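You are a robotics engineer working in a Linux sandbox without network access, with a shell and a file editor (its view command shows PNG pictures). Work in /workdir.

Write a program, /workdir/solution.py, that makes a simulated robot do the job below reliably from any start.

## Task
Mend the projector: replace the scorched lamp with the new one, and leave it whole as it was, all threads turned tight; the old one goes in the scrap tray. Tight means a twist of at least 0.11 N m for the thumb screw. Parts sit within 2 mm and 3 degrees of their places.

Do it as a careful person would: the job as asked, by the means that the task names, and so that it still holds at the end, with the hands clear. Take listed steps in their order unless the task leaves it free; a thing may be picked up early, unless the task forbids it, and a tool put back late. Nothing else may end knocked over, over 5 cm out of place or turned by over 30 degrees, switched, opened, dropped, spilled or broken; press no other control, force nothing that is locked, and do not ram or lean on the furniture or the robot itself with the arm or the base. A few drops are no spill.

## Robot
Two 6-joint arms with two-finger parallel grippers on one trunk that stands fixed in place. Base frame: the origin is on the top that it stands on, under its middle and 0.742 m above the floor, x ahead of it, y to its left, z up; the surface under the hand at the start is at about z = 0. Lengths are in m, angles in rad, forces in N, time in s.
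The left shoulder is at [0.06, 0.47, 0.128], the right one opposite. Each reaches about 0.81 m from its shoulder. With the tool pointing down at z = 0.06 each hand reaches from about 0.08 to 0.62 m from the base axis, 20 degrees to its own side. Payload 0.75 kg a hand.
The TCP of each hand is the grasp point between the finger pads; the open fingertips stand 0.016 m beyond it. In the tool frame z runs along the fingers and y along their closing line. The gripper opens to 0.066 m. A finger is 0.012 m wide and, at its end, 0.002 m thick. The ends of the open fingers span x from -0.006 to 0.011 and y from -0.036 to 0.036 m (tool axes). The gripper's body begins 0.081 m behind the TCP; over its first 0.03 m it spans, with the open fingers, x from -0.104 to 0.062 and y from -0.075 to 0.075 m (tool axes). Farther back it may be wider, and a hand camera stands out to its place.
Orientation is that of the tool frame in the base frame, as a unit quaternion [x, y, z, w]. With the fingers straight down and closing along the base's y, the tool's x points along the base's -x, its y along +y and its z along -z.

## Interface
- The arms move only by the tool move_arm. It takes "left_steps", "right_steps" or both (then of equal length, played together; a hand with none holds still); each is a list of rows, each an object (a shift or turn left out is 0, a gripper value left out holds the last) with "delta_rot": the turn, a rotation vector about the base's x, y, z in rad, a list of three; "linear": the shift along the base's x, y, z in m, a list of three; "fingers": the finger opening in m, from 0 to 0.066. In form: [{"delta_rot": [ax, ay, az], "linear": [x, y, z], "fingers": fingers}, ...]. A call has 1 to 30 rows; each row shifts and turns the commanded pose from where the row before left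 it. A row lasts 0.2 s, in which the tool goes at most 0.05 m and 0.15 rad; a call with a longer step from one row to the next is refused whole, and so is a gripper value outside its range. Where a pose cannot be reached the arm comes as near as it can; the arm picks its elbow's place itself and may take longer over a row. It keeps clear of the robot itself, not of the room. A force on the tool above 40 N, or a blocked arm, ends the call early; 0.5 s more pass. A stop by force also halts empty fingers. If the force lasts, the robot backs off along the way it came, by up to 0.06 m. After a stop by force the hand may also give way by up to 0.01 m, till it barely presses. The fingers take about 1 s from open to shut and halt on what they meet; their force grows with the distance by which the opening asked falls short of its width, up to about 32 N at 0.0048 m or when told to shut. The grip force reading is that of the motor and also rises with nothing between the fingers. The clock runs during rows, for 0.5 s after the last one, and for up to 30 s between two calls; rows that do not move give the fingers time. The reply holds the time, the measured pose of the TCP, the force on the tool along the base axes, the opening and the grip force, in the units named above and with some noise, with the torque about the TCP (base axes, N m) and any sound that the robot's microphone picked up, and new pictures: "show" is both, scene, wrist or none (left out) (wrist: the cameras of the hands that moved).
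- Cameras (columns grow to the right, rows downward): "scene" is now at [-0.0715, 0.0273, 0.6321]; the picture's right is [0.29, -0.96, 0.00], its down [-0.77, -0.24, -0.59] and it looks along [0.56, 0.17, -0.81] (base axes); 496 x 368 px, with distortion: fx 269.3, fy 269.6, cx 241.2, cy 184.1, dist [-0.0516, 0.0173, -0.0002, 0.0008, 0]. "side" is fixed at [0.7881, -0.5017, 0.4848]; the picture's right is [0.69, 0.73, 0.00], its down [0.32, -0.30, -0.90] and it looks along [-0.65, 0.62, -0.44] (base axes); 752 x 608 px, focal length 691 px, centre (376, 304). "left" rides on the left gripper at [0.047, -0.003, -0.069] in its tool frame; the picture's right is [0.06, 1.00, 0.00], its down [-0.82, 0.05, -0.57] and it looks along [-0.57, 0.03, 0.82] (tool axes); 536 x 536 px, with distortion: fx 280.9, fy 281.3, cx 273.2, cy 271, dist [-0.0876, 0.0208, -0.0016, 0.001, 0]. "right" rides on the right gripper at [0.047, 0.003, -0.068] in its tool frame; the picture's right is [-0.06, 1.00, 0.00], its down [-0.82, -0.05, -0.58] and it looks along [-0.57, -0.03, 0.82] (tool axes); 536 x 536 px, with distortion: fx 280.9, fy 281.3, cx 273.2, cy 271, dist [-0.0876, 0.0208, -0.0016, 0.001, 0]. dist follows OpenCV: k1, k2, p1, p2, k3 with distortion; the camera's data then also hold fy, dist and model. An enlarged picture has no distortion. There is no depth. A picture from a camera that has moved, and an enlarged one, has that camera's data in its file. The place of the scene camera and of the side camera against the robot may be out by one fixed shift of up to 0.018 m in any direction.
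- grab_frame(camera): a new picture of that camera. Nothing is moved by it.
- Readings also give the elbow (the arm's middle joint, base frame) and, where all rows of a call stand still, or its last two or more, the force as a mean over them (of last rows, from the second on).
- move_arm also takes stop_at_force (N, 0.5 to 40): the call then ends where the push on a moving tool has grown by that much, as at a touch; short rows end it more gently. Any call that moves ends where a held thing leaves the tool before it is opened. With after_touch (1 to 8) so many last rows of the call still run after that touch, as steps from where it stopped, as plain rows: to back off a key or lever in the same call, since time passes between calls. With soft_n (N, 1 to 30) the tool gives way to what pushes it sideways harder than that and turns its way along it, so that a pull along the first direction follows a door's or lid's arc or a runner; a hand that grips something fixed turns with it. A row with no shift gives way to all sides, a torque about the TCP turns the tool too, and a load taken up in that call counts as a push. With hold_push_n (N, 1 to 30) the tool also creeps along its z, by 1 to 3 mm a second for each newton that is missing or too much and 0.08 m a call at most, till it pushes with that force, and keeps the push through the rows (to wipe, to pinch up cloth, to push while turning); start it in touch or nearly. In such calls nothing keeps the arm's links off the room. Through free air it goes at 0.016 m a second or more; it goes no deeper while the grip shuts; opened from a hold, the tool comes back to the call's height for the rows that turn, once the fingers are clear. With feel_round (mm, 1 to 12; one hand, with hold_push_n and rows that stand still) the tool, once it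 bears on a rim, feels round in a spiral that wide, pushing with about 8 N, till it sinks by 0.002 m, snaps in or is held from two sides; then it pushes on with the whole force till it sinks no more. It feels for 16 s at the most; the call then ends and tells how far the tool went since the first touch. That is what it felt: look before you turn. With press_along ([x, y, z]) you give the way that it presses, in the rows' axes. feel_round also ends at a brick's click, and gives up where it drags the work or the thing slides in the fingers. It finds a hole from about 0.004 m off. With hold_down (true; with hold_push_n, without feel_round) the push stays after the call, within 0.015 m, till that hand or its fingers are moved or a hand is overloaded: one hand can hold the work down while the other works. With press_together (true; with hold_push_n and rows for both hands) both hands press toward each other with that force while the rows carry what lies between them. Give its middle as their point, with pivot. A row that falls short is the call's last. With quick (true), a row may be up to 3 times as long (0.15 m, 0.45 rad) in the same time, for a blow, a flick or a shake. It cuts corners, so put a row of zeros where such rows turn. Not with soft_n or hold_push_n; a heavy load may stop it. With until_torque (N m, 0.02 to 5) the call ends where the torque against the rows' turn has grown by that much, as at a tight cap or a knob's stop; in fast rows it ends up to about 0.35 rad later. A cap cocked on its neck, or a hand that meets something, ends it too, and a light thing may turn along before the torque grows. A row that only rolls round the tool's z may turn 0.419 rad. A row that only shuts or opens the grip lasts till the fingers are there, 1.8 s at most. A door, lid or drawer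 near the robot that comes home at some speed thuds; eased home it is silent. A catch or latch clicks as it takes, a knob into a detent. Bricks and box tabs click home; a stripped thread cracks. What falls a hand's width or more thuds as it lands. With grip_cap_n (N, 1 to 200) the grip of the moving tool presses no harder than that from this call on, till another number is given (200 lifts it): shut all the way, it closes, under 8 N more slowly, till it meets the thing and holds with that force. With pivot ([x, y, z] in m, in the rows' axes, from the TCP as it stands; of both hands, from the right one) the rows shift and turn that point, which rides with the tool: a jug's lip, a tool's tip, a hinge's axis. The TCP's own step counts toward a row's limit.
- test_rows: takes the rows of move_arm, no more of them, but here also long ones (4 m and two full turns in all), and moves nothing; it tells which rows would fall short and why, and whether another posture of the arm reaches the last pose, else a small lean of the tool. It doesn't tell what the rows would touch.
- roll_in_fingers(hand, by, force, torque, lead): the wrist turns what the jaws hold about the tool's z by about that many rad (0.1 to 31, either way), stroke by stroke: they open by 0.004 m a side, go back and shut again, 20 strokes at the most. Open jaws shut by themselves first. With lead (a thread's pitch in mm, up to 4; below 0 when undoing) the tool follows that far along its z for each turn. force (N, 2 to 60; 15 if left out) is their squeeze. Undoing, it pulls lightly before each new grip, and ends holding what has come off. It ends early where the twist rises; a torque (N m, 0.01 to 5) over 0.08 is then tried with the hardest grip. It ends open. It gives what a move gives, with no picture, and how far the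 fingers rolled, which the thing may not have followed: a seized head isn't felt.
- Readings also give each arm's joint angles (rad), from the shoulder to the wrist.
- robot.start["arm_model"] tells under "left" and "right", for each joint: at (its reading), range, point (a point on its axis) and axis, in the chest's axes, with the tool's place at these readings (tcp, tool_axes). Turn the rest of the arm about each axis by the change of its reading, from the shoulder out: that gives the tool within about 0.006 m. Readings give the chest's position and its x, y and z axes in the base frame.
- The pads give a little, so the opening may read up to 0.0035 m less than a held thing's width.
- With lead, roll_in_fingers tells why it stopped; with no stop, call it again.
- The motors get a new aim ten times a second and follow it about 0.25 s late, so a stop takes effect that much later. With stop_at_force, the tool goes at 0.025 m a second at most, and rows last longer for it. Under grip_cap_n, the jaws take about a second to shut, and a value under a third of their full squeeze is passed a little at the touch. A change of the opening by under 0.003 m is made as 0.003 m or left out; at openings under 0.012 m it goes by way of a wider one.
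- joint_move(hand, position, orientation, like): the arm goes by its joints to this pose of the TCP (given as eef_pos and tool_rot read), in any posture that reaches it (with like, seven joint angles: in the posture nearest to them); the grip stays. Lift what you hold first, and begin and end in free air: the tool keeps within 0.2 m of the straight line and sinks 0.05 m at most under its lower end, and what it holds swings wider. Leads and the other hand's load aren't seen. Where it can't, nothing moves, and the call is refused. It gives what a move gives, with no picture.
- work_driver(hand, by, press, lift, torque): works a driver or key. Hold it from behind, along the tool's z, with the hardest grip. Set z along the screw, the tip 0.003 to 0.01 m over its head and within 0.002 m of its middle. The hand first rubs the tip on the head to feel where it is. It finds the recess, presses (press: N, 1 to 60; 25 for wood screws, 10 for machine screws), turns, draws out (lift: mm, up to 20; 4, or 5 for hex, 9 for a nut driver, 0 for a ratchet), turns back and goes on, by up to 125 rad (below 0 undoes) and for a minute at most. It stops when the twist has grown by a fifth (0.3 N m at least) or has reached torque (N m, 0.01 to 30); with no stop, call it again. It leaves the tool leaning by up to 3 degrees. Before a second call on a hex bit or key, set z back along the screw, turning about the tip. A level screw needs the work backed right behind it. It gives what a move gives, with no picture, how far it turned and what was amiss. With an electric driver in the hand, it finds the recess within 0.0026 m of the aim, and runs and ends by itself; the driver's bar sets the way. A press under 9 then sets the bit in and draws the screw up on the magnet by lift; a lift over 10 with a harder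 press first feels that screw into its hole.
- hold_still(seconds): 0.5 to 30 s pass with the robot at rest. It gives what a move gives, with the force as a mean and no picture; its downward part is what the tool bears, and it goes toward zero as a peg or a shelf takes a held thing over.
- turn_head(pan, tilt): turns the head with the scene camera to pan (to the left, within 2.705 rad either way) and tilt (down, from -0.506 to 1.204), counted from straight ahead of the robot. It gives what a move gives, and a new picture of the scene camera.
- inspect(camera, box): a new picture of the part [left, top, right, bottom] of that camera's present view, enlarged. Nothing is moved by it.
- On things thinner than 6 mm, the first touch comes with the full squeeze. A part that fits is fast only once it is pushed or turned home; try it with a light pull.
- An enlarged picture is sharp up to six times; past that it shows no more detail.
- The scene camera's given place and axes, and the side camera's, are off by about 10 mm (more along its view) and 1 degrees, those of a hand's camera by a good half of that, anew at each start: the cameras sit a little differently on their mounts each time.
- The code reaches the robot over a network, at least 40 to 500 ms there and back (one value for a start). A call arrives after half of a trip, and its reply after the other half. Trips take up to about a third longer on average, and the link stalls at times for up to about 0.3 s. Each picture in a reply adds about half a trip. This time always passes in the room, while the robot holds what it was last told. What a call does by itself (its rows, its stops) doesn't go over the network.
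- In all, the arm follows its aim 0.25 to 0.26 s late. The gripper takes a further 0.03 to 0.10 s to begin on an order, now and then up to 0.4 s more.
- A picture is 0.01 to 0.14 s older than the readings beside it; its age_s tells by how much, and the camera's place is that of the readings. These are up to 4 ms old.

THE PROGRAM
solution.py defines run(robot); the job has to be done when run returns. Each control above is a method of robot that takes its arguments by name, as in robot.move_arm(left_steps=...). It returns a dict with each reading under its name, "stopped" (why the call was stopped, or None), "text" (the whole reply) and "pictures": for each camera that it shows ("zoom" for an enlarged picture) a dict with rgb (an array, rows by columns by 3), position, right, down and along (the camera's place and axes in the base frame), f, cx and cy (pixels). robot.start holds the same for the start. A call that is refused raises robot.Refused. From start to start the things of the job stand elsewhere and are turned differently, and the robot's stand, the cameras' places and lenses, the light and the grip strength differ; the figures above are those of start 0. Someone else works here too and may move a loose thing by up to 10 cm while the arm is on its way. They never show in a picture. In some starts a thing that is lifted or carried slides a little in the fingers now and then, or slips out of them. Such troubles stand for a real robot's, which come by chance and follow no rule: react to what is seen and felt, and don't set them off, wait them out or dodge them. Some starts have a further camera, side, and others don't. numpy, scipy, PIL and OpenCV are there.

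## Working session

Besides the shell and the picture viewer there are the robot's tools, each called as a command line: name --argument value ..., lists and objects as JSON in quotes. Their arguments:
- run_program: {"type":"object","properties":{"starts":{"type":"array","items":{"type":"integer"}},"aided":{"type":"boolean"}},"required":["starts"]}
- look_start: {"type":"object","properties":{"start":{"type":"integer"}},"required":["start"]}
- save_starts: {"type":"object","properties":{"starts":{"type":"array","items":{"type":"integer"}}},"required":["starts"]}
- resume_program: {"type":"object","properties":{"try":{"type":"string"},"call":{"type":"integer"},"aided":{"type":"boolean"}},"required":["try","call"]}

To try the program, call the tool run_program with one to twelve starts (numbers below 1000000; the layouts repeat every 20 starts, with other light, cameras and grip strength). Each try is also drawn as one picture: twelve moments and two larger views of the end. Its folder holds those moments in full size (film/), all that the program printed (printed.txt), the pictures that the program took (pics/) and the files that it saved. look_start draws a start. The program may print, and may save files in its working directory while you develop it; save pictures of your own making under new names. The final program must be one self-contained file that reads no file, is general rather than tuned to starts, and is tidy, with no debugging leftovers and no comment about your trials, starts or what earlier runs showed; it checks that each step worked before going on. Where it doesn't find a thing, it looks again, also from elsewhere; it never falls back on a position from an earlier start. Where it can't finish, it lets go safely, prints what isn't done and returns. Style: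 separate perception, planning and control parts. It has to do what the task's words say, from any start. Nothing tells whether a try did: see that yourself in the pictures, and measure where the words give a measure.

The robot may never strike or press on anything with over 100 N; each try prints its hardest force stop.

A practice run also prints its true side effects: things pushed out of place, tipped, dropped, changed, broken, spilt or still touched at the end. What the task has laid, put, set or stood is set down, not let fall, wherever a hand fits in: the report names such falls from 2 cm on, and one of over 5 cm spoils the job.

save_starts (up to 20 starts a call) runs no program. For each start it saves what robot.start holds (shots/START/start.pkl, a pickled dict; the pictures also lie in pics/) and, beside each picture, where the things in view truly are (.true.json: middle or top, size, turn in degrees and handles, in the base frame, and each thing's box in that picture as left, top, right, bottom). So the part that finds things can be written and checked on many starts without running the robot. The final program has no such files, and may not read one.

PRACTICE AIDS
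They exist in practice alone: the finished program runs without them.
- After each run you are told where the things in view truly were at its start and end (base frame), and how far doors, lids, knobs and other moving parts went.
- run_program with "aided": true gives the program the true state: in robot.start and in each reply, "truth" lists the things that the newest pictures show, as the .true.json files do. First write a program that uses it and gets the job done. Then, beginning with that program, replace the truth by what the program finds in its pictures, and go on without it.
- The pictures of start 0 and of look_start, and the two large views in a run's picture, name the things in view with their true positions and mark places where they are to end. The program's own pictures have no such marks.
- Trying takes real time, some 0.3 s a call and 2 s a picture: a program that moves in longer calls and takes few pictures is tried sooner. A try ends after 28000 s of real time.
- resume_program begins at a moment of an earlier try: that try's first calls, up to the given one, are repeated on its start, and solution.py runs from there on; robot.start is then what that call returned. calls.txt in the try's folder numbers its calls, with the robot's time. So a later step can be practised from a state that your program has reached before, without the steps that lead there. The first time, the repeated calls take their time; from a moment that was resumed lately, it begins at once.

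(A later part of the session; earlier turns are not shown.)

```bash
cd /workdir && cat src/g_job.py
```

```text
# ----------------------------------------------------------------------------------------------
# The workplace: where things are, kept up to date by looking
# ----------------------------------------------------------------------------------------------

class Thing:
    """A rigid thing. Its pose is kept against its base: an arm, another thing, or None for the table."""

    def __init__(self, name, shape, points=None, blocks=None):
        self.name, self.shape, self.points = name, shape, points
        self.blocks = (blocks or shape).bare()
        self.base = self.local = None
        self.set_down = False                     # whether a hand has laid it where it is
        self.seen_by = self.seen_from = None      # the arm whose camera saw it last, and that arm's joints then

    @property
    def known(self):
        return self.local is not None and (not isinstance(self.base, Thing) or self.base.known)

    @property
    def pose(self):
        return self.local if self.base is None else self.base.pose @ self.local

    def put(self, where, base=None):
        self.base, self.local = base, where if base is None else inv(base.pose) @ where
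        self.seen_by = None

    def slack(self, arm):
        """How far it may seem to have shifted and turned since it was last seen, if nothing has moved it."""
        if self.base is arm:
            return np.repeat([0.002, 0.02], 3)
        if self.seen_by is not arm:
            return FLAT
        swing = min(np.linalg.norm(arm.joints - self.seen_from), 2.0)
        return np.repeat([0.001 + 0.012 * swing, 0.005 + 0.02 * swing], 3)


class Workplace:
    """The robot's parts and the job's things."""

    def __init__(self, robot):
        self.left, self.right = self.arms = Arm(robot, "left"), Arm(robot, "right")
        self.head = Head(robot)
        self.stand = stand([arm.kinematics.shoulder for arm in self.arms])
        self.projector = Thing("projector", PROJECTOR_CLOSE_UP, blocks=CASE_BLOCKS)
        self.tray = Thing("tray", TRAY, blocks=TRAY_WALLS)
        self.cover = Thing("cover", COVER, COVER_POINTS)
        self.new_lamp = Thing("new lamp", NEW_LAMP, LAMP_POINTS)
        self.old_lamp = Thing("old lamp", OLD_LAMP, LAMP_POINTS)
        self.screws = {side: Thing(f"{name} screw", SCREW) for side, name in ((1, "left"), (-1, "right"))}
        for side, screw in self.screws.items():
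            screw.base, screw.local = self.cover, hanging(side)
        self.cover.base, self.cover.local = self.projector, np.eye(4)
        self.old_lamp.base, self.old_lamp.local = self.projector, shift(z=LAMP_HOME)
        self.things = [self.projector, self.tray, self.cover, self.new_lamp, self.old_lamp, *self.screws.values()]

    def blocks(self, *left_out):
        """What may hide a thing from a camera."""
        return Shape(*[thing.blocks.placed(thing.pose) for thing in self.things if thing.known and thing not in left_out])

    def view_of(self, arm, picture, thing):
        """A hand's view of a thing. Masked too are its load's rim, and a lamp's dark foot over the dark bay."""
        lies_on = [self.projector] if thing is self.cover and thing.pose[2, 3] > TOP / 2 else []
        hiding = self.blocks(thing, *lies_on)
        if arm.load not in (None, thing, thing.base):
            hiding = Shape(hiding, arm.load.blocks.bare(0.002).placed(arm.load.pose))
        if thing is arm.load and thing.points is LAMP_POINTS and over_case(self.projector.pose, thing.pose[:3, 3]):
            hiding = Shape(hiding, LAMP_FOOT.placed(thing.pose))
        return arm.view(picture, hiding)

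    def obstacles(self, arm, *left_out):
        """What an arm has to keep clear of."""
        carried = [thing for thing in self.things if arm.load is not None and arm.load in (thing, thing.base)]
        around = surroundings(self.projector.pose) if self.projector.known else Shape()
        others = [other.links() for other in self.arms if other is not arm]
        return Shape(TABLE, self.stand, around, self.blocks(self.projector, *carried, *left_out), *others)

    def on_projector(self, thing):
        """A thing's pose in the projector's frame."""
        return inv(self.projector.pose) @ thing.pose

    def lies_at(self, thing, place, distance, angle):
        """Whether a thing is about at a pose in the projector's frame."""
        miss = gap(place, self.on_projector(thing))
        return np.linalg.norm(miss[:3]) < distance and np.linalg.norm(miss[3:]) < angle

    def rest(self, arm):
        """Take an empty hand out of the way."""
        goal = shift(0.33, arm.kinematics.shoulder[1], 0.25) @ turn(Y * np.pi)
        if arm.load is None and np.any(arm.miss(goal) > 0.1):
            arm.travel(goal, self.obstacles(arm))

    def detect(self, thing, view, closer):
        """Search a whole view for a thing; tells whether it is there."""
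        if thing is self.projector:
            where = find_projector(view)
        elif thing is self.tray:
            where = find_tray(view)
        elif thing is self.cover:
            where = find_cover(view, closer, self.projector.pose, thing.pose)
        else:
            where = find_lamp(view, closer, self.projector.pose, thing.shape)
        if where is not None:
            self.lay(thing, where)
        return where is not None

    def lay(self, thing, where):
        """Note that a loose thing lies at a pose."""
        on_top = thing is not self.projector and over_case(self.projector.pose, where[:3, 3]) and where[2, 3] > TOP / 2
        thing.put(where, self.projector if on_top else None)

    def survey(self, thing):
        """Find a thing with the head's camera."""
        for arm in self.arms:
            self.rest(arm)
        masked = [thing] + [other for other in self.things if thing in (other.base, getattr(other.base, "base", None))]
        robot = Shape(self.stand, *[arm.links() for arm in self.arms])
        if not any(self.detect(thing, view, self.head.zoom) for view in self.head.views(Shape(robot, self.blocks(*masked)))):
            raise Trouble(f"the {thing.name} is nowhere to be seen")

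    def spot(self, arm, picture, thing, reach=0.015):
        """Fit a thing in a hand's picture near its known place; tells whether it is there."""
        view = self.view_of(arm, picture, thing)
        fit = track(view, thing.shape, thing.pose, reach, thing.slack(arm))
        if thing.points is LAMP_POINTS and thing.base is None:
            fit = right_way_round(view, thing.shape, fit, 1.15)
        if not fit.good(0.45):
            return False
        if thing is self.projector:
            thing.put(arm.learn(fit.pose, levelled(thing.pose, TOP), (0.0015, 0.008, 0.008, 0.02)))
        elif thing.base is None:
            height = lamp_height(upward_axis(fit.pose)) if thing.points is LAMP_POINTS else 0.0
            thing.put(arm.learn(fit.pose, levelled(fit.pose, height), (0.003, 0.015, 0.015, 1.0)))
        else:
            thing.put(fit.pose, thing.base)
        thing.seen_by, thing.seen_from = arm, arm.joints
        return True

    def glance(self, arm, *things, reach=0.015):
        """Look at things with a hand's camera, and at the projector if one of them is on it.

        Gives the picture and the things that were not made out.
        """
        picture = arm.picture()
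        if self.projector not in things and any(thing.base is self.projector for thing in things):
            self.spot(arm, picture, self.projector, reach)
        return picture, [thing for thing in things if not self.spot(arm, picture, thing, reach)]

    def sight(self, arm, *things, reach=0.015):
        """Look at things that have to be near their known places."""
        picture, missing = self.glance(arm, *things, reach=reach)
        if missing:
            raise Trouble(f"the {missing[0].name} is not where it should be")
        return picture

    def visit(self, arm, thing):
        """Bring an empty hand over a thing and look at it; search for it if it is not at its last place."""
        for attempt in range(4):
            if not thing.known or attempt == 2:
                self.survey(thing)
            if thing.base is None:
                self.lay(thing, thing.pose)
            top = thing.pose[:3, 3] * [1, 1, 0] + Z * max(thing.pose[2, 3] + 0.02, 0.07 + 0.05 * (thing.base is not None))
            lookout = arm.planner.lookout(top, arm.opening, self.obstacles(arm))
            if lookout is None:
                raise Trouble(f"the {arm.name} hand cannot get over the {thing.name}")
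            arm.travel(lookout, self.obstacles(arm))
            picture = arm.picture()
            arm.calibrate(picture)
            if thing.base is self.projector and not self.spot(arm, picture, self.projector, 0.04):
                self.survey(self.projector)
            elif self.spot(arm, picture, thing, 0.04):
                return picture
            elif not self.detect(thing, arm.view(picture, self.blocks(thing, *self.screws.values())), lambda view, *_: view):
                self.survey(thing)
        raise Trouble(f"the {thing.name} cannot be made out")

    def spot_screw(self, arm, picture, side):
        """Fit a screw in its hole of the cover, however it rests there."""
        screw = self.screws[side]
        fit = search([self.view_of(arm, picture, screw)], SCREW, screw_rests(self.cover.pose, side),
                     [0.0015, 0.0015, 0.003, 0.05, 0.05, 0.001], 0, keep=5)
        if not fit.good(0.4, 8):
            raise Trouble(f"the {screw.name} is not in the cover")
        seen = inv(self.cover.pose) @ fit.pose
        screw.local = pose(upended(seen[:3, 2])[:3, :3].T, seen[:3, 3])
        return screw

    def screw_height(self, arm, side):
        """Look at a screw that stands in its insert; gives the height of its top over the projector's."""
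        screw, picture = self.screws[side], self.sight(arm, self.projector)
        insert = self.projector.pose @ shift(0, side * SCREW_Y)
        fit = search([self.view_of(arm, picture, screw)], SCREW, [insert @ shift(z=z) for z in (-0.002, 0.0005, 0.003)],
                     [0.0003, 0.0003, 0.004, 0.01, 0.01, 0.001], 0)
        if not fit.good(0.5, 12):
            raise Trouble(f"the {screw.name} does not stand in its insert")
        screw.put(fit.pose, self.cover)
        return (inv(insert) @ fit.pose)[2, 3] + SCREW_NECK


# ----------------------------------------------------------------------------------------------
# Control: picking things up and setting them down
# ----------------------------------------------------------------------------------------------

class Handling(Workplace):
    """The moves that all steps share."""

    def choose(self, arm):
        """Make room for an arm to work."""
        self.rest(self.right if arm is self.left else self.left)
        return arm

    def nearer_arm(self, thing):
        return self.choose(min(self.arms, key=lambda arm: np.linalg.norm(arm.kinematics.shoulder - thing.pose[:3, 3])))

    def come_to(self, arm, thing, grasp, look):
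        """Bring the open fingers round a thing step by step, with a look before each step."""
        planned = thing.pose
        arm.open(grasp.opening)
        arm.travel(planned @ grasp.pose @ shift(z=-0.045), self.obstacles(arm))
        for back, within in ((0.035, arm.ROUGH), (0.02, arm.ROUGH), (0.0, arm.FINE)):
            look()
            if np.linalg.norm(gap(planned, thing.pose) * [1, 1, 1, 0.07, 0.07, 0.07]) > 0.022:
                raise Trouble(f"the {thing.name} has been moved")
            arm.settle(thing.pose @ grasp.pose @ shift(z=-back), within)

    def pick(self, arm, thing, grasp):
        self.come_to(arm, thing, grasp, lambda: self.sight(arm, thing, reach=0.02))
        arm.close(grasp.width)
        thing.put(thing.pose, arm)
        arm.load, thing.set_down = thing, False

    def release(self, arm):
        """Let the load go where it rests, and draw the hand back."""
        thing = arm.load
        arm.ease()
        arm.open(min(0.066, arm.opening + 0.017))
        self.lay(thing, thing.pose)
        thing.set_down = True
        arm.draw_back(0.04)

    def carry(self, arm, place):
        """Bring the load to a pose."""
        arm.travel(place @ inv(arm.load.local), self.obstacles(arm))

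    def set_down(self, arm, place):
        """Lower the load from just over a place till it rests there, and let go."""
        arm.settle(shift(z=0.012) @ place @ inv(arm.load.local), arm.ROUGH)
        if not arm.touch_down(place @ inv(arm.load.local)):
            raise Trouble(f"the {arm.load.name} finds nothing to rest on")
        self.release(arm)

    def aim(self, arm, place, points, within, tries=6):
        """Steer the load by eye till some of its points are sideways as near to a place on the projector as asked.

        Gives the miss that is left.
        """
        load = arm.load
        for attempt in range(tries + 1):
            self.sight(arm, load, self.projector)
            off = apply(self.on_projector(load), points) - apply(place, points)
            miss = np.hypot(off[:, 0], off[:, 1]).max()
            if attempt == tries or (miss < within * (1 + 0.1 * attempt) and np.abs(off[:, 2]).max() < 0.003):
                return miss
            goal = self.projector.pose @ place @ inv(load.local)
            if attempt % 2:
                arm.move(shift(z=0.005) @ goal)
            arm.move(goal, 0.004)

    def tab_grasp(self, arm):
        grasp = bay_grasp(arm.planner, self.projector.pose, (0, 0, 0.013), 0.075, arm.side, 16)
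        if grasp is None:
            raise Trouble(f"the {arm.name} hand does not reach the bay")
        return grasp

    def lamp_planner(self, arm, lamp):
        return LampPlanner(arm.planner, self.obstacles(arm, lamp), self.tab_grasp(arm))


# ----------------------------------------------------------------------------------------------
# The job
# ----------------------------------------------------------------------------------------------

class Job(Handling):
    """The steps of the repair. Each one looks first, so that it can be begun again after a mishap."""

    PARKING = shift(CASE[0] * MM, CASE[3] * MM, LIP) @ turn(-Z * np.pi / 4) @ shift(0.037)
    TIGHT = 0.2        # the twist to reach, well over the 0.11 N m asked for, since its reading is rough

    def steps(self):
        return [("find the projector", self.find_projector),
                ("stand the new lamp up", self.stand_new_lamp),
                ("undo the left screw", lambda: self.undo_screw(1)),
                ("undo the right screw", lambda: self.undo_screw(-1)),
                ("take the cover off", self.open_bay),
                ("put the old lamp in the tray", self.scrap_old_lamp),
                ("put the new lamp in", self.fit_new_lamp),
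                ("put the cover back", self.close_bay),
                ("tighten the left screw", lambda: self.tighten_screw(1)),
                ("tighten the right screw", lambda: self.tighten_screw(-1)),
                ("take the hands clear", self.clear_hands)]

    def find_projector(self):
        self.survey(self.projector)
        from_afar = self.projector.pose
        self.visit(self.left, self.projector)
        error = gap(from_afar, self.projector.pose)[:3]
        if np.linalg.norm(error) < 0.045:
            self.head.error = pose(at=error)

    def clear_hands(self):
        for arm in self.arms:
            self.rest(arm)

    # The screws

    def screw_arm(self, side):
        """The arm nearer to a screw, with its hand open over it."""
        arm = self.nearer_arm(self.screws[side])
        arm.open(0.036)
        self.straighten_screw(arm, side, self.visit(arm, self.cover))
        arm.travel(self.over_screw(arm, side, 0.05), self.obstacles(arm))
        return arm

    def over_screw(self, arm, side, height):
        """The hand's pose upright over a screw's insert, turned as it is now."""
        return self.projector.pose @ shift(0, side * SCREW_Y, height) @ pose(levelled(self.on_projector(arm), 0)[:3, :3])

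    def wind_back(self, arm, side, sense):
        """Turn the open hand back for a stroke in that sense; gives the screw's height."""
        if not arm.roll(-sense * arm.room_to_roll(-sense), until_torque=0.15):
            raise Trouble("a finger catches beside the screw")
        return self.screw_height(arm, side)

    def grip_screw(self, arm, side, height, squeeze):
        if self.on_projector(arm)[2, 3] > height + 0.015:
            arm.settle(self.over_screw(arm, side, height + 0.022), arm.ROUGH)
            self.sight(arm, self.projector)
        arm.settle(self.over_screw(arm, side, height + 0.005), arm.FINE)
        arm.centre()
        arm.close(SCREW_HEAD, squeeze)

    def leave_screw(self, arm):
        arm.ease()
        arm.open(0.036)
        arm.draw_back(0.03)

    def undo_screw(self, side):
        """Turn a screw out till it rises no more; it stays in the cover."""
        arm = self.screw_arm(side)
        heights, squeeze = [], 20
        for _ in range(16):
            heights.append(self.wind_back(arm, side, -1))
            stalled = len(heights) > 2 and heights[-1] - heights[-3] < 0.6 * MM
            if stalled and heights[-1] > 0.024:
                return self.leave_screw(arm)
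            squeeze = 200 if stalled else squeeze
            self.grip_screw(arm, side, heights[-1], squeeze)
            if heights[-1] > 0.0238:
                arm.push(-2 * Z)      # keeps the screw on its thread as it comes free
            arm.roll(-arm.room_to_roll(-1))
            arm.ease()
            arm.open(0.036)
        raise Trouble("the screw does not come loose")

    def tighten_screw(self, side):
        """Run a screw in till its head bears, then pull it tight in small turns."""
        arm = self.screw_arm(side)
        bears = False
        for _ in range(16):
            height = self.wind_back(arm, side, 1)
            low = height < SCREW_HOME + 0.0015
            self.grip_screw(arm, side, height, 200 if low else 15)
            if bears and low:
                twists = []
                for _ in range(30):
                    arm.roll(0.05)
                    twists.append(arm.twist)
                    if sum(twists[-2:]) / 2 > self.TIGHT:
                        arm.roll(-0.03)
                        return self.leave_screw(arm)
            elif not low:
                arm.push(-2 * Z)
            bears = not arm.roll(arm.room_to_roll(1), 0.15 if low else 0.41, until_torque=0.1)
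            arm.centre()
            arm.open(0.036)
        raise Trouble("the screw does not get tight")

    def straighten_screw(self, arm, side, picture):
        """Right a screw if it has tipped in its hole, by gripping it and swinging it up; gives a new picture."""
        cover, upright = self.cover, shift(z=0.004) @ hanging(side)
        for _ in range(4):
            screw = self.spot_screw(arm, picture, side)
            if angle_between(screw.local[:3, 2], Z) < 0.25:
                return picture
            grasp = arm.planner.easiest(screw_grasps(screw.local), [screw.pose, cover.pose @ upright],
                                        self.obstacles(arm, screw))
            if grasp is None:
                break
            self.come_to(arm, screw, grasp, lambda: self.sight(arm, cover))
            arm.close(SCREW_HEAD, 15)
            arm.move(cover.pose @ upright @ inv(screw.pose) @ arm.pose, 0.003)
            if self.cover_seated():
                arm.push(-3 * Z)
            self.leave_screw(arm)
            picture = self.visit(arm, cover)
        raise Trouble(f"the {self.screws[side].name} does not get upright")

    # The cover

    def cover_seated(self):
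        return self.lies_at(self.cover, np.eye(4), 0.003, 0.04)

    def cover_parked(self):
        return self.lies_at(self.cover, self.PARKING, 0.008, 0.15)

    def pick_cover(self, arm):
        grasp = bay_grasp(arm.planner, self.projector.pose, (0, 0.011, 0.014), 0.03, arm.side, 8)
        if grasp is None:
            raise Trouble(f"the {arm.name} hand does not reach the cover")
        self.pick(arm, self.cover, grasp)

    def lift_cover(self, arm):
        """Lift the held cover till its screws hang clear of the projector."""
        goal = shift(z=max(0.0, 0.022 - self.on_projector(self.cover)[2, 3])) @ arm.pose
        arm.move(goal, 0.005)
        if arm.miss(goal)[1] > 0.012:
            raise Trouble("the cover does not come off")
        for side, screw in self.screws.items():
            screw.local = hanging(side)

    def park_cover(self, arm):
        """Lay the held cover across the projector's corner, where its screws hang free and so stay upright."""
        self.lift_cover(arm)
        self.carry(arm, shift(z=0.02) @ self.projector.pose @ self.PARKING)
        self.glance(arm, self.cover, self.projector)
        self.set_down(arm, self.projector.pose @ self.PARKING)

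    def open_bay(self):
        """See to it that the cover is parked; gives the last picture of it."""
        arm = self.choose(self.left)
        for _ in range(3):
            picture = self.visit(arm, self.cover)
            if self.cover_parked():
                return picture
            self.pick_cover(arm)
            self.park_cover(arm)
        raise Trouble("the cover does not stay where it is put")

    def screws_sink(self, arm):
        """Lower the held cover's screws toward the threads; tells whether they go in, rather than rise in the cover."""
        for _ in range(4):
            arm.move(self.projector.pose @ shift(z=SCREW_HANG - 0.005) @ inv(self.cover.local), 0.002)
            depth = SCREW_HANG - self.on_projector(self.cover)[2, 3]
            if depth > 0.004:
                break
        picture = self.sight(arm, self.cover)
        tops = [apply(self.spot_screw(arm, picture, side).local, SCREW_NECK * Z) for side in self.screws]
        for side, screw in self.screws.items():
            screw.local = hanging(side)
        highest = SCREW_HOME + max(0.0015, depth - 0.004)
        return all(top[2] < highest and np.hypot(top[0], abs(top[1]) - SCREW_Y) < 0.005 for top in tops)

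    def close_bay(self):
        """Thread the cover's hanging screws into their inserts, trying gently first, and seat it."""
        arm, cover = self.choose(self.left), self.cover
        picture = self.visit(arm, cover)
        if self.cover_seated():
            return
        if not self.cover_parked():
            picture = self.open_bay()
        for side in self.screws:
            picture = self.straighten_screw(arm, side, picture)
        self.pick_cover(arm)
        self.lift_cover(arm)
        self.carry(arm, shift(z=0.022) @ self.projector.pose)
        for _ in range(6):
            if self.aim(arm, shift(z=SCREW_HANG + 0.003), SCREW_TIPS, 0.0009) < 0.0018:
                if self.screws_sink(arm):
                    break
            arm.move(shift(z=0.01) @ arm.pose, 0.003)
        else:
            raise Trouble("the screws do not find their inserts")
        arm.move(self.projector.pose @ shift(z=-0.003) @ inv(cover.local), 0.002, touching=True)
        self.release(arm)
        self.visit(arm, cover)
        if not self.cover_seated():
            raise Trouble("the cover does not sit in its place")

    # The lamps

    def in_bay(self, lamp):
        return self.lies_at(lamp, shift(z=LAMP_HOME + 0.025), 0.035, 0.1) and np.hypot(*self.on_projector(lamp)[:2, 3]) < 0.006

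    def scrap_old_lamp(self):
        arm, lamp = self.choose(self.right), self.old_lamp
        self.survey(self.tray)
        self.visit(arm, lamp)
        if self.in_bay(lamp):
            self.pick(arm, lamp, self.tab_grasp(arm))
            seated = arm.pose
            for force in range(4, 40, 4):
                arm.push(force * Z)
                if arm.pose[2, 3] > seated[2, 3] + 0.003:
                    break
            arm.move(shift(z=0.067 - self.on_projector(lamp)[2, 3]) @ arm.pose, 0.005)
        else:
            grasps = self.lamp_planner(arm, lamp).picks(lamp.pose)
            if self.in_tray(lamp) and (lamp.set_down or not grasps):
                return
            if not grasps:
                raise Trouble("the old lamp cannot be gripped where it lies")
            self.pick(arm, lamp, grasps[0])
        self.lay_in_tray(arm)
        self.sight(arm, lamp)
        if not self.in_tray(lamp):
            raise Trouble("the old lamp is not in the tray")

    def in_tray(self, lamp):
        return np.all(np.abs(apply(inv(self.tray.pose) @ lamp.pose, LAMP_BOX.mean(0))) < [0.05, 0.065, 0.06])

    def lay_in_tray(self, arm):
        lamp = self.old_lamp
        for _ in range(3):
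            spot = self.tray.pose[:3, 3] + TRAY_FLOOR * Z
            place = self.lamp_planner(arm, lamp).put_away(lamp.pose, lamp.local, arm.opening + 0.017, [spot])
            if place is None:
                raise Trouble("the hand has no room in the tray")
            self.carry(arm, shift(z=0.045) @ place)
            _, missing = self.glance(arm, lamp, self.tray, reach=0.03)
            if self.tray in missing:
                self.survey(self.tray)
            offset = self.tray.pose[:3, 3] + TRAY_FLOOR * Z - spot
            if self.tray not in missing and np.linalg.norm(offset) < 0.04:
                return self.set_down(arm, pose(at=offset) @ place)
        raise Trouble("the tray cannot be made out")

    def lay_on_table(self, arm):
        lamp = arm.load
        planner = self.lamp_planner(arm, lamp)
        place = planner.put_away(lamp.pose, lamp.local, arm.opening + 0.017, planner.spots)
        if place is None:
            raise Trouble(f"there is no room for the {lamp.name}")
        self.carry(arm, shift(z=0.02) @ place)
        self.glance(arm, lamp)
        self.set_down(arm, place)

    def stand_new_lamp(self):
        """Get the new lamp upright, turned so that its tab can be taken for the bay."""
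        arm, lamp = self.choose(self.left), self.new_lamp
        for _ in range(5):
            self.visit(arm, lamp)
            planner = self.lamp_planner(arm, lamp)
            if self.in_bay(lamp) or planner.ready(lamp.pose):
                return
            move = planner.next_move(lamp.pose)
            if move is None:
                raise Trouble("the new lamp cannot be gripped where it lies")
            grasp, place = move
            self.pick(arm, lamp, grasp)
            self.carry(arm, shift(z=0.02) @ place)
            self.glance(arm, lamp)
            self.set_down(arm, place)
        raise Trouble("the new lamp does not stand")

    def enter_bay(self, arm):
        """Lower the held lamp's foot into the bay."""
        lamp, height = arm.load, lamp_height(Z)
        self.carry(arm, self.projector.pose @ shift(z=height + 0.016))
        for _ in range(4):
            self.aim(arm, shift(z=height + 0.005), LAMP_POINTS[LAMP_POINTS[:, 2] == -height], 0.001)
            if arm.lower(self.projector.pose @ shift(z=height - 0.011) @ inv(lamp.local)):
                return
            arm.move(shift(z=0.012) @ arm.pose)
        raise Trouble("the new lamp catches at the bay's rim")

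    def fit_new_lamp(self):
        arm, lamp = self.choose(self.left), self.new_lamp
        self.stand_new_lamp()
        self.pick(arm, lamp, self.tab_grasp(arm))
        if not self.in_bay(lamp):
            self.enter_bay(arm)
        for height in (0.015, LAMP_HOME + 0.005):
            if self.on_projector(lamp)[2, 3] > height:
                self.glance(arm, lamp, self.projector)
                if not arm.lower(self.projector.pose @ shift(z=height) @ inv(lamp.local)):
                    raise Trouble("the new lamp catches in the bay")
        arm.heard = ""
        for force in range(4, 40, 4):
            if not arm.push(-force * Z) or "snap" in arm.heard:
                break
        snapped = "snap" in arm.heard
        self.release(arm)
        self.sight(arm, lamp)
        if not self.lies_at(lamp, shift(z=LAMP_HOME), 0.004 if snapped else 0.0015, 0.06):
            raise Trouble("the new lamp has not gone home")

    # Mishaps

    def recover(self):
        """Put down what the hands hold, open them and lift them."""
        for arm in self.arms:
            arm.ease()
            if arm.load is self.cover:
                self.park_cover(arm)
            elif arm.load is self.old_lamp:
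                self.lay_in_tray(arm)
            elif arm.load is self.new_lamp:
                self.lay_on_table(arm)
            elif arm.pose[2, 3] < 0.2:
                arm.open(min(0.066, max(arm.opening + 0.008, 0.028)))
                arm.draw_back(0.035)

    def let_go(self):
        """Lower any load till it rests, and take the hands clear."""
        for arm in self.arms:
            if arm.load is not None:
                if not arm.touch_down(arm.pose, arm.pose[2, 3]):
                    raise Trouble(f"the {arm.load.name} finds nothing to rest on")
                self.release(arm)
        self.clear_hands()


def attempt(job, refused, name, step, tries=5):
    """Do a step, recovering and beginning it again after mishaps; tells whether it got done."""
    for k in range(tries):
        try:
            if k:
                job.recover()
            step()
            return True
        except (Trouble, refused) as trouble:
            print(f"{name}: {trouble}")
    return False


def run(robot):
    job = Job(robot)
    steps = job.steps()
    for k, (name, step) in enumerate(steps):
        if not attempt(job, robot.Refused, name, step):
            attempt(job, robot.Refused, "put things down", job.recover, 1)
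            attempt(job, robot.Refused, "let go", job.let_go, 1)
            print("Not done:", "; ".join(name for name, _ in steps[k:]))
            return
    print("The projector is mended.")
```

```bash
cd /workdir && cat src/f_arm.py
```

```text
# ----------------------------------------------------------------------------------------------
# Control: the arms and the head
# ----------------------------------------------------------------------------------------------

class Trouble(Exception):
    """A step did not work."""


class Arm:
    """One soft arm with its hand and camera. Poses given and returned are true ones, as far as known."""

    STICKING = np.array([2.5, 11, 7, 3, 4, 4]) * 1e-3         # how far each joint trails its command
    STIFFNESS = np.array([150, 345, 365, 60, 120, 10.0])      # N m per rad
    ROUGH, FINE = (2 * MM, 3 * MM, 0.03), (1 * MM, 1.6 * MM, 0.016)     # misses sideways, in height, in turn

    def __init__(self, robot, name):
        self.robot, self.name = robot, name
        self.kinematics = Kinematics(robot.start["arm_model"][name], np.array(robot.start["chest position"]))
        self.planner = Planner(self.kinematics)
        self.side = np.sign(self.kinematics.shoulder[1])
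        self.load = None
        self.heard = ""
        self.take(robot.start)
        self.aimed = levelled(self.read, self.read[2, 3])     # the commanded pose; the hands start pointing down
        self.sag = self.lead                                  # the part of the lead that only bears the arm's weight
        reach = self.kinematics.forward(self.joints)[1][:3]
        self.doubt = np.linalg.inv(np.eye(6) / 0.05 ** 2 + reach.T @ reach / 0.007 ** 2)     # covariance of the offsets
        self.learnt_at = np.full(6, np.inf)
        picture = Picture(robot.start["pictures"][name])
        self.mount = self.nominal_mount = inv(self.read) @ picture.reported
        self.mount_share = 0.0
        self.calibrate(picture)

    def take(self, reply):
        """Keep the readings of a reply."""
        name = self.name
        self.read = pose(Rotation.from_quat(reply[name + "_tool_rot"]).as_matrix(), reply[name + "_eef_pos"])
        rounded = np.array(reply[name + "_joint angles"])[self.kinematics.used]
        exact = self.kinematics.solve(self.read, rounded)
        self.read_joints = rounded if exact is None else exact
        self.opening = reply[name + "_grip_width"]
        self.twist = -np.array(reply[name + "_torque"]) @ self.read[:3, 2]
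        self.heard += reply["text"]

    @property
    def joints(self):
        return self.read_joints + self.kinematics.offsets

    @property
    def pose(self):
        return self.kinematics.chain(self.joints)[0]

    @property
    def lead(self):
        """The commanded joint angles less the read ones."""
        commanded = self.kinematics.solve(self.aimed, self.read_joints)
        return np.zeros(6) if commanded is None else commanded - self.read_joints

    @property
    def trail(self):
        """The part of the lead that works against friction or presses on something."""
        return self.lead - self.sag

    @trail.setter
    def trail(self, trail):
        self.sag = self.lead - trail

    def links(self):
        """Blocks round the upper arm, the forearm and the hand."""
        points = self.kinematics.chain(self.joints)[2]
        palm = Shape(box(-104, 62, -45, 45, -150, -81), box(-45, 45, -75, 75, -120, -81), box(-15, 15, -45, 45, -81, 16))
        return Shape(post(points[1], points[2], 0.04), post(points[2], points[4], 0.035),
                     post(points[4], points[5], 0.04), palm.placed(self.pose))

    def picture(self):
        return Picture(self.robot.grab_frame(camera=self.name)["pictures"][self.name])

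    def view(self, picture, obstacles):
        return View(picture, self.pose @ self.mount, Shape(obstacles, gripper_blocks(self.opening).placed(self.pose)))

    def calibrate(self, picture):
        """Measure how the camera sits on the empty hand, if the fingers show better than before."""
        mount, fit = hand_camera_mount(picture, self.nominal_mount, self.opening)
        if fit.share > self.mount_share:
            self.mount, self.mount_share = mount, fit.share

    def learn(self, seen, rest, noise):
        """Refine the joints' offsets by a thing that is seen at one pose and must be at another.

        noise tells how well its height and its turns about x, y and z are known. Gives its pose as seen after that.
        """
        ahead, miss = inv(self.pose) @ seen, gap(seen, rest)[2:]
        _, axes, points = self.kinematics.chain(self.joints)
        slopes = np.c_[np.cross(axes, seen[:3, 3] - points), axes].T[2:]
        weight = np.linalg.inv(slopes @ self.doubt @ slopes.T + np.diag(np.square(noise)))
        if np.abs(self.read_joints - self.learnt_at)[:5].max() > 0.1 and miss @ weight @ miss < 36:
            gain = self.doubt @ slopes.T @ weight
            self.kinematics.offsets = self.kinematics.offsets + gain @ miss
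            self.doubt = self.doubt - gain @ slopes @ self.doubt + np.eye(6) * 0.002 ** 2
            self.learnt_at = self.read_joints
        return self.pose @ ahead

    def send(self, rows, **options):
        """Play rows; tells whether they all ran."""
        for k in range(0, len(rows), 30):
            reply = self.robot.move_arm(**{self.name + "_steps": rows[k:k + 30]}, **options)
            self.take(reply)
            ran = not reply["stopped"] and "out of reach" not in reply["text"]
            for row in rows[k:k + 30]:
                self.aimed = moved(self.aimed, np.r_[row.get("linear", [0, 0, 0]), row.get("delta_rot", [0, 0, 0])])
            if not ran:
                self.aimed = self.read
            if self.load is not None and ("left the tool" in reply["text"] or self.opening < 0.004):
                lost = self.let_load_be()
                raise Trouble(f"the {lost.name} slipped from the fingers")
            if not ran:
                return False
        return True

    def let_load_be(self):
        thing, self.load = self.load, None
        thing.put(thing.pose)
        return thing

    def command(self, aims):
        """Lead the command through joint angles; tells whether nothing stopped it."""
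        tools = [self.aimed] + [self.kinematics.chain(joints - self.kinematics.offsets + self.sag)[0] for joints in aims]
        rows = []
        for before, after in zip(tools, tools[1:]):
            way = gap(before, after)
            count = int(max(np.linalg.norm(way[:3]) / 0.045, np.linalg.norm(way[3:]) / 0.14)) + 1
            rows += [{"linear": (way[:3] / count).tolist(), "delta_rot": (way[3:] / count).tolist()}] * count
        return self.send(rows + [{}])

    def slack(self):
        """The part of the trail that the joints' friction explains."""
        return np.clip(self.trail, -self.STICKING, self.STICKING)

    def follow(self, path, touching=False):
        """Go along a path of poses, with each joint's command ahead of it by its sticking.

        When touching, a shortfall is kept in mind as pressure; else it is taken for friction.
        """
        track = self.planner.follows(self.joints, path)
        if track is None:
            raise Trouble(f"the {self.name} arm cannot reach {np.round(path[-1][:3, 3], 2)}")
        rest, trail, aims = track[0], self.slack(), []
        for joints in track[1:]:
            going = np.abs(joints - rest) > 0.0012
            trail = np.where(going, np.sign(joints - rest) * self.STICKING, trail)
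            rest = np.where(going, joints, rest)
            aims.append(joints + trail)
        if not self.command(aims):
            raise Trouble(f"the {self.name} arm was stopped on its way")
        if not touching:
            self.trail = np.where((self.joints - track[0]) * np.sign(trail) > 0.0015, trail, self.slack())

    def move(self, target, step=0.012, touching=False):
        self.follow(straight(self.pose, target, step, 0.1), touching)

    def travel(self, goal, obstacles):
        """Go to a pose round the obstacles."""
        load = None if self.load is None else apply(self.load.local, self.load.points)
        path = self.planner.route(self.joints, self.pose, goal, self.opening, obstacles, load)
        if path is None:
            raise Trouble(f"the {self.name} arm has no free way to {np.round(goal[:3, 3], 2)}")
        self.follow(path)

    def miss(self, target):
        """How far the tool is from a pose sideways, in height and in turn."""
        miss = gap(self.pose, target)
        return np.array([np.hypot(*miss[:2]), abs(miss[2]), np.linalg.norm(miss[3:])])

    def settle(self, target, within):
        """Go to a pose in free air. The joints stick and slip, so the move is repeated, with ever wider bounds."""
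        for attempt in range(12):
            if np.all(self.miss(target) < np.array(within) * max(1.0, 0.7 + 0.15 * attempt)):
                return
            self.move(target)
        raise Trouble(f"the {self.name} hand does not get to its place")

    def push(self, force):
        """Bear on what the hand holds with about this force; tells whether nothing stopped it."""
        joints = self.joints
        lead = self.kinematics.forward(joints)[1][:3].T @ force / self.STIFFNESS
        lead += np.clip(8 * lead, -self.STICKING, self.STICKING)
        return self.command([joints + self.trail + (lead - self.trail) * part for part in (0.5, 1)])

    def ease(self):
        """Take the pressure off."""
        if np.abs(self.trail - self.slack()).max() > 0.002:
            self.command([self.joints + self.slack()])

    def centre(self):
        """Bring the command to where the arm is, so that it has no reason to creep."""
        self.command([self.joints])

    def lower(self, goal):
        """Lower the load to a pose, urging it with a few newtons at most; tells whether it gets there."""
        for lead in (0.0, 0.004, 0.008):
            self.move(shift(z=-lead) @ goal, 0.004, touching=True)
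            if self.pose[2, 3] < goal[2, 3] + 0.004:
                return True
        self.ease()
        return False

    def draw_back(self, distance):
        """Draw the hand back along its fingers, as much of the distance as the arm can follow."""
        path = straight(self.pose, self.pose @ shift(z=-distance), 0.008, 0.1)
        while path and self.planner.follows(self.joints, path) is None:
            path.pop()
        if path:
            self.follow(path)

    def touch_down(self, expected, beyond=0.016):
        """Lower the load to about a pose and on till it rests; tells whether it does."""
        for depth in np.arange(0.002, beyond, 0.003):
            target = shift(z=-depth) @ expected
            self.move(target, 0.005, touching=True)
            if self.pose[2, 3] - target[2, 3] > 0.003:
                self.ease()
                return True
        self.ease()
        return False

    def roll(self, angle, step=0.41, **options):
        """Turn the wrist's last joint alone; tells whether nothing stopped it."""
        count = int(abs(angle) / step) + 1
        return self.send([{"delta_rot": (self.aimed[:3, 2] * angle / count).tolist()}] * count, **options)

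    def room_to_roll(self, sense):
        """How far the wrist can still turn about the tool's z in that sense."""
        return 2.85 - sense * self.kinematics.roll_sense * self.read_joints[5]

    def open(self, opening):
        if self.load is not None:
            self.let_load_be()
        if abs(self.opening - opening) > 0.003:
            self.send([{"fingers": opening}])

    def close(self, width, squeeze=200):
        """Shut the fingers on something of that width."""
        self.send([{"fingers": 0.0}], grip_cap_n=squeeze)
        if not -0.0045 < self.opening - width < 0.003:
            raise Trouble(f"the {self.name} hand holds {self.opening / MM:.0f} mm instead of {width / MM:.0f} mm")


class Head:
    """The head with the scene camera."""

    GLANCES = [(0.15, 1.1), (0.8, 1.15), (-0.6, 1.15), (0.3, 0.8)]

    def __init__(self, robot):
        self.robot = robot
        self.error = np.eye(4)        # takes the camera's reported pose to its true one

    def views(self, obstacles):
        for pan, tilt in self.GLANCES:
            picture = Picture(self.robot.turn_head(pan=pan, tilt=tilt)["pictures"]["scene"])
            yield View(picture, self.error @ picture.reported, obstacles)

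    def zoom(self, view, point, radius):
        """An enlarged view round a point of the present one."""
        size = np.array([view.picture.width, view.picture.height])
        half = radius * view.picture.focal[0] / np.linalg.norm(point - view.camera[:3, 3]) * size / size[1]
        middle = np.clip(view.pixels(point), half, size - half)
        reply = self.robot.inspect(camera="scene", box=np.r_[middle - half, middle + half].astype(int).tolist())
        picture = Picture(reply["pictures"]["zoom"])
        return View(picture, self.error @ picture.reported, view.obstacles)
```

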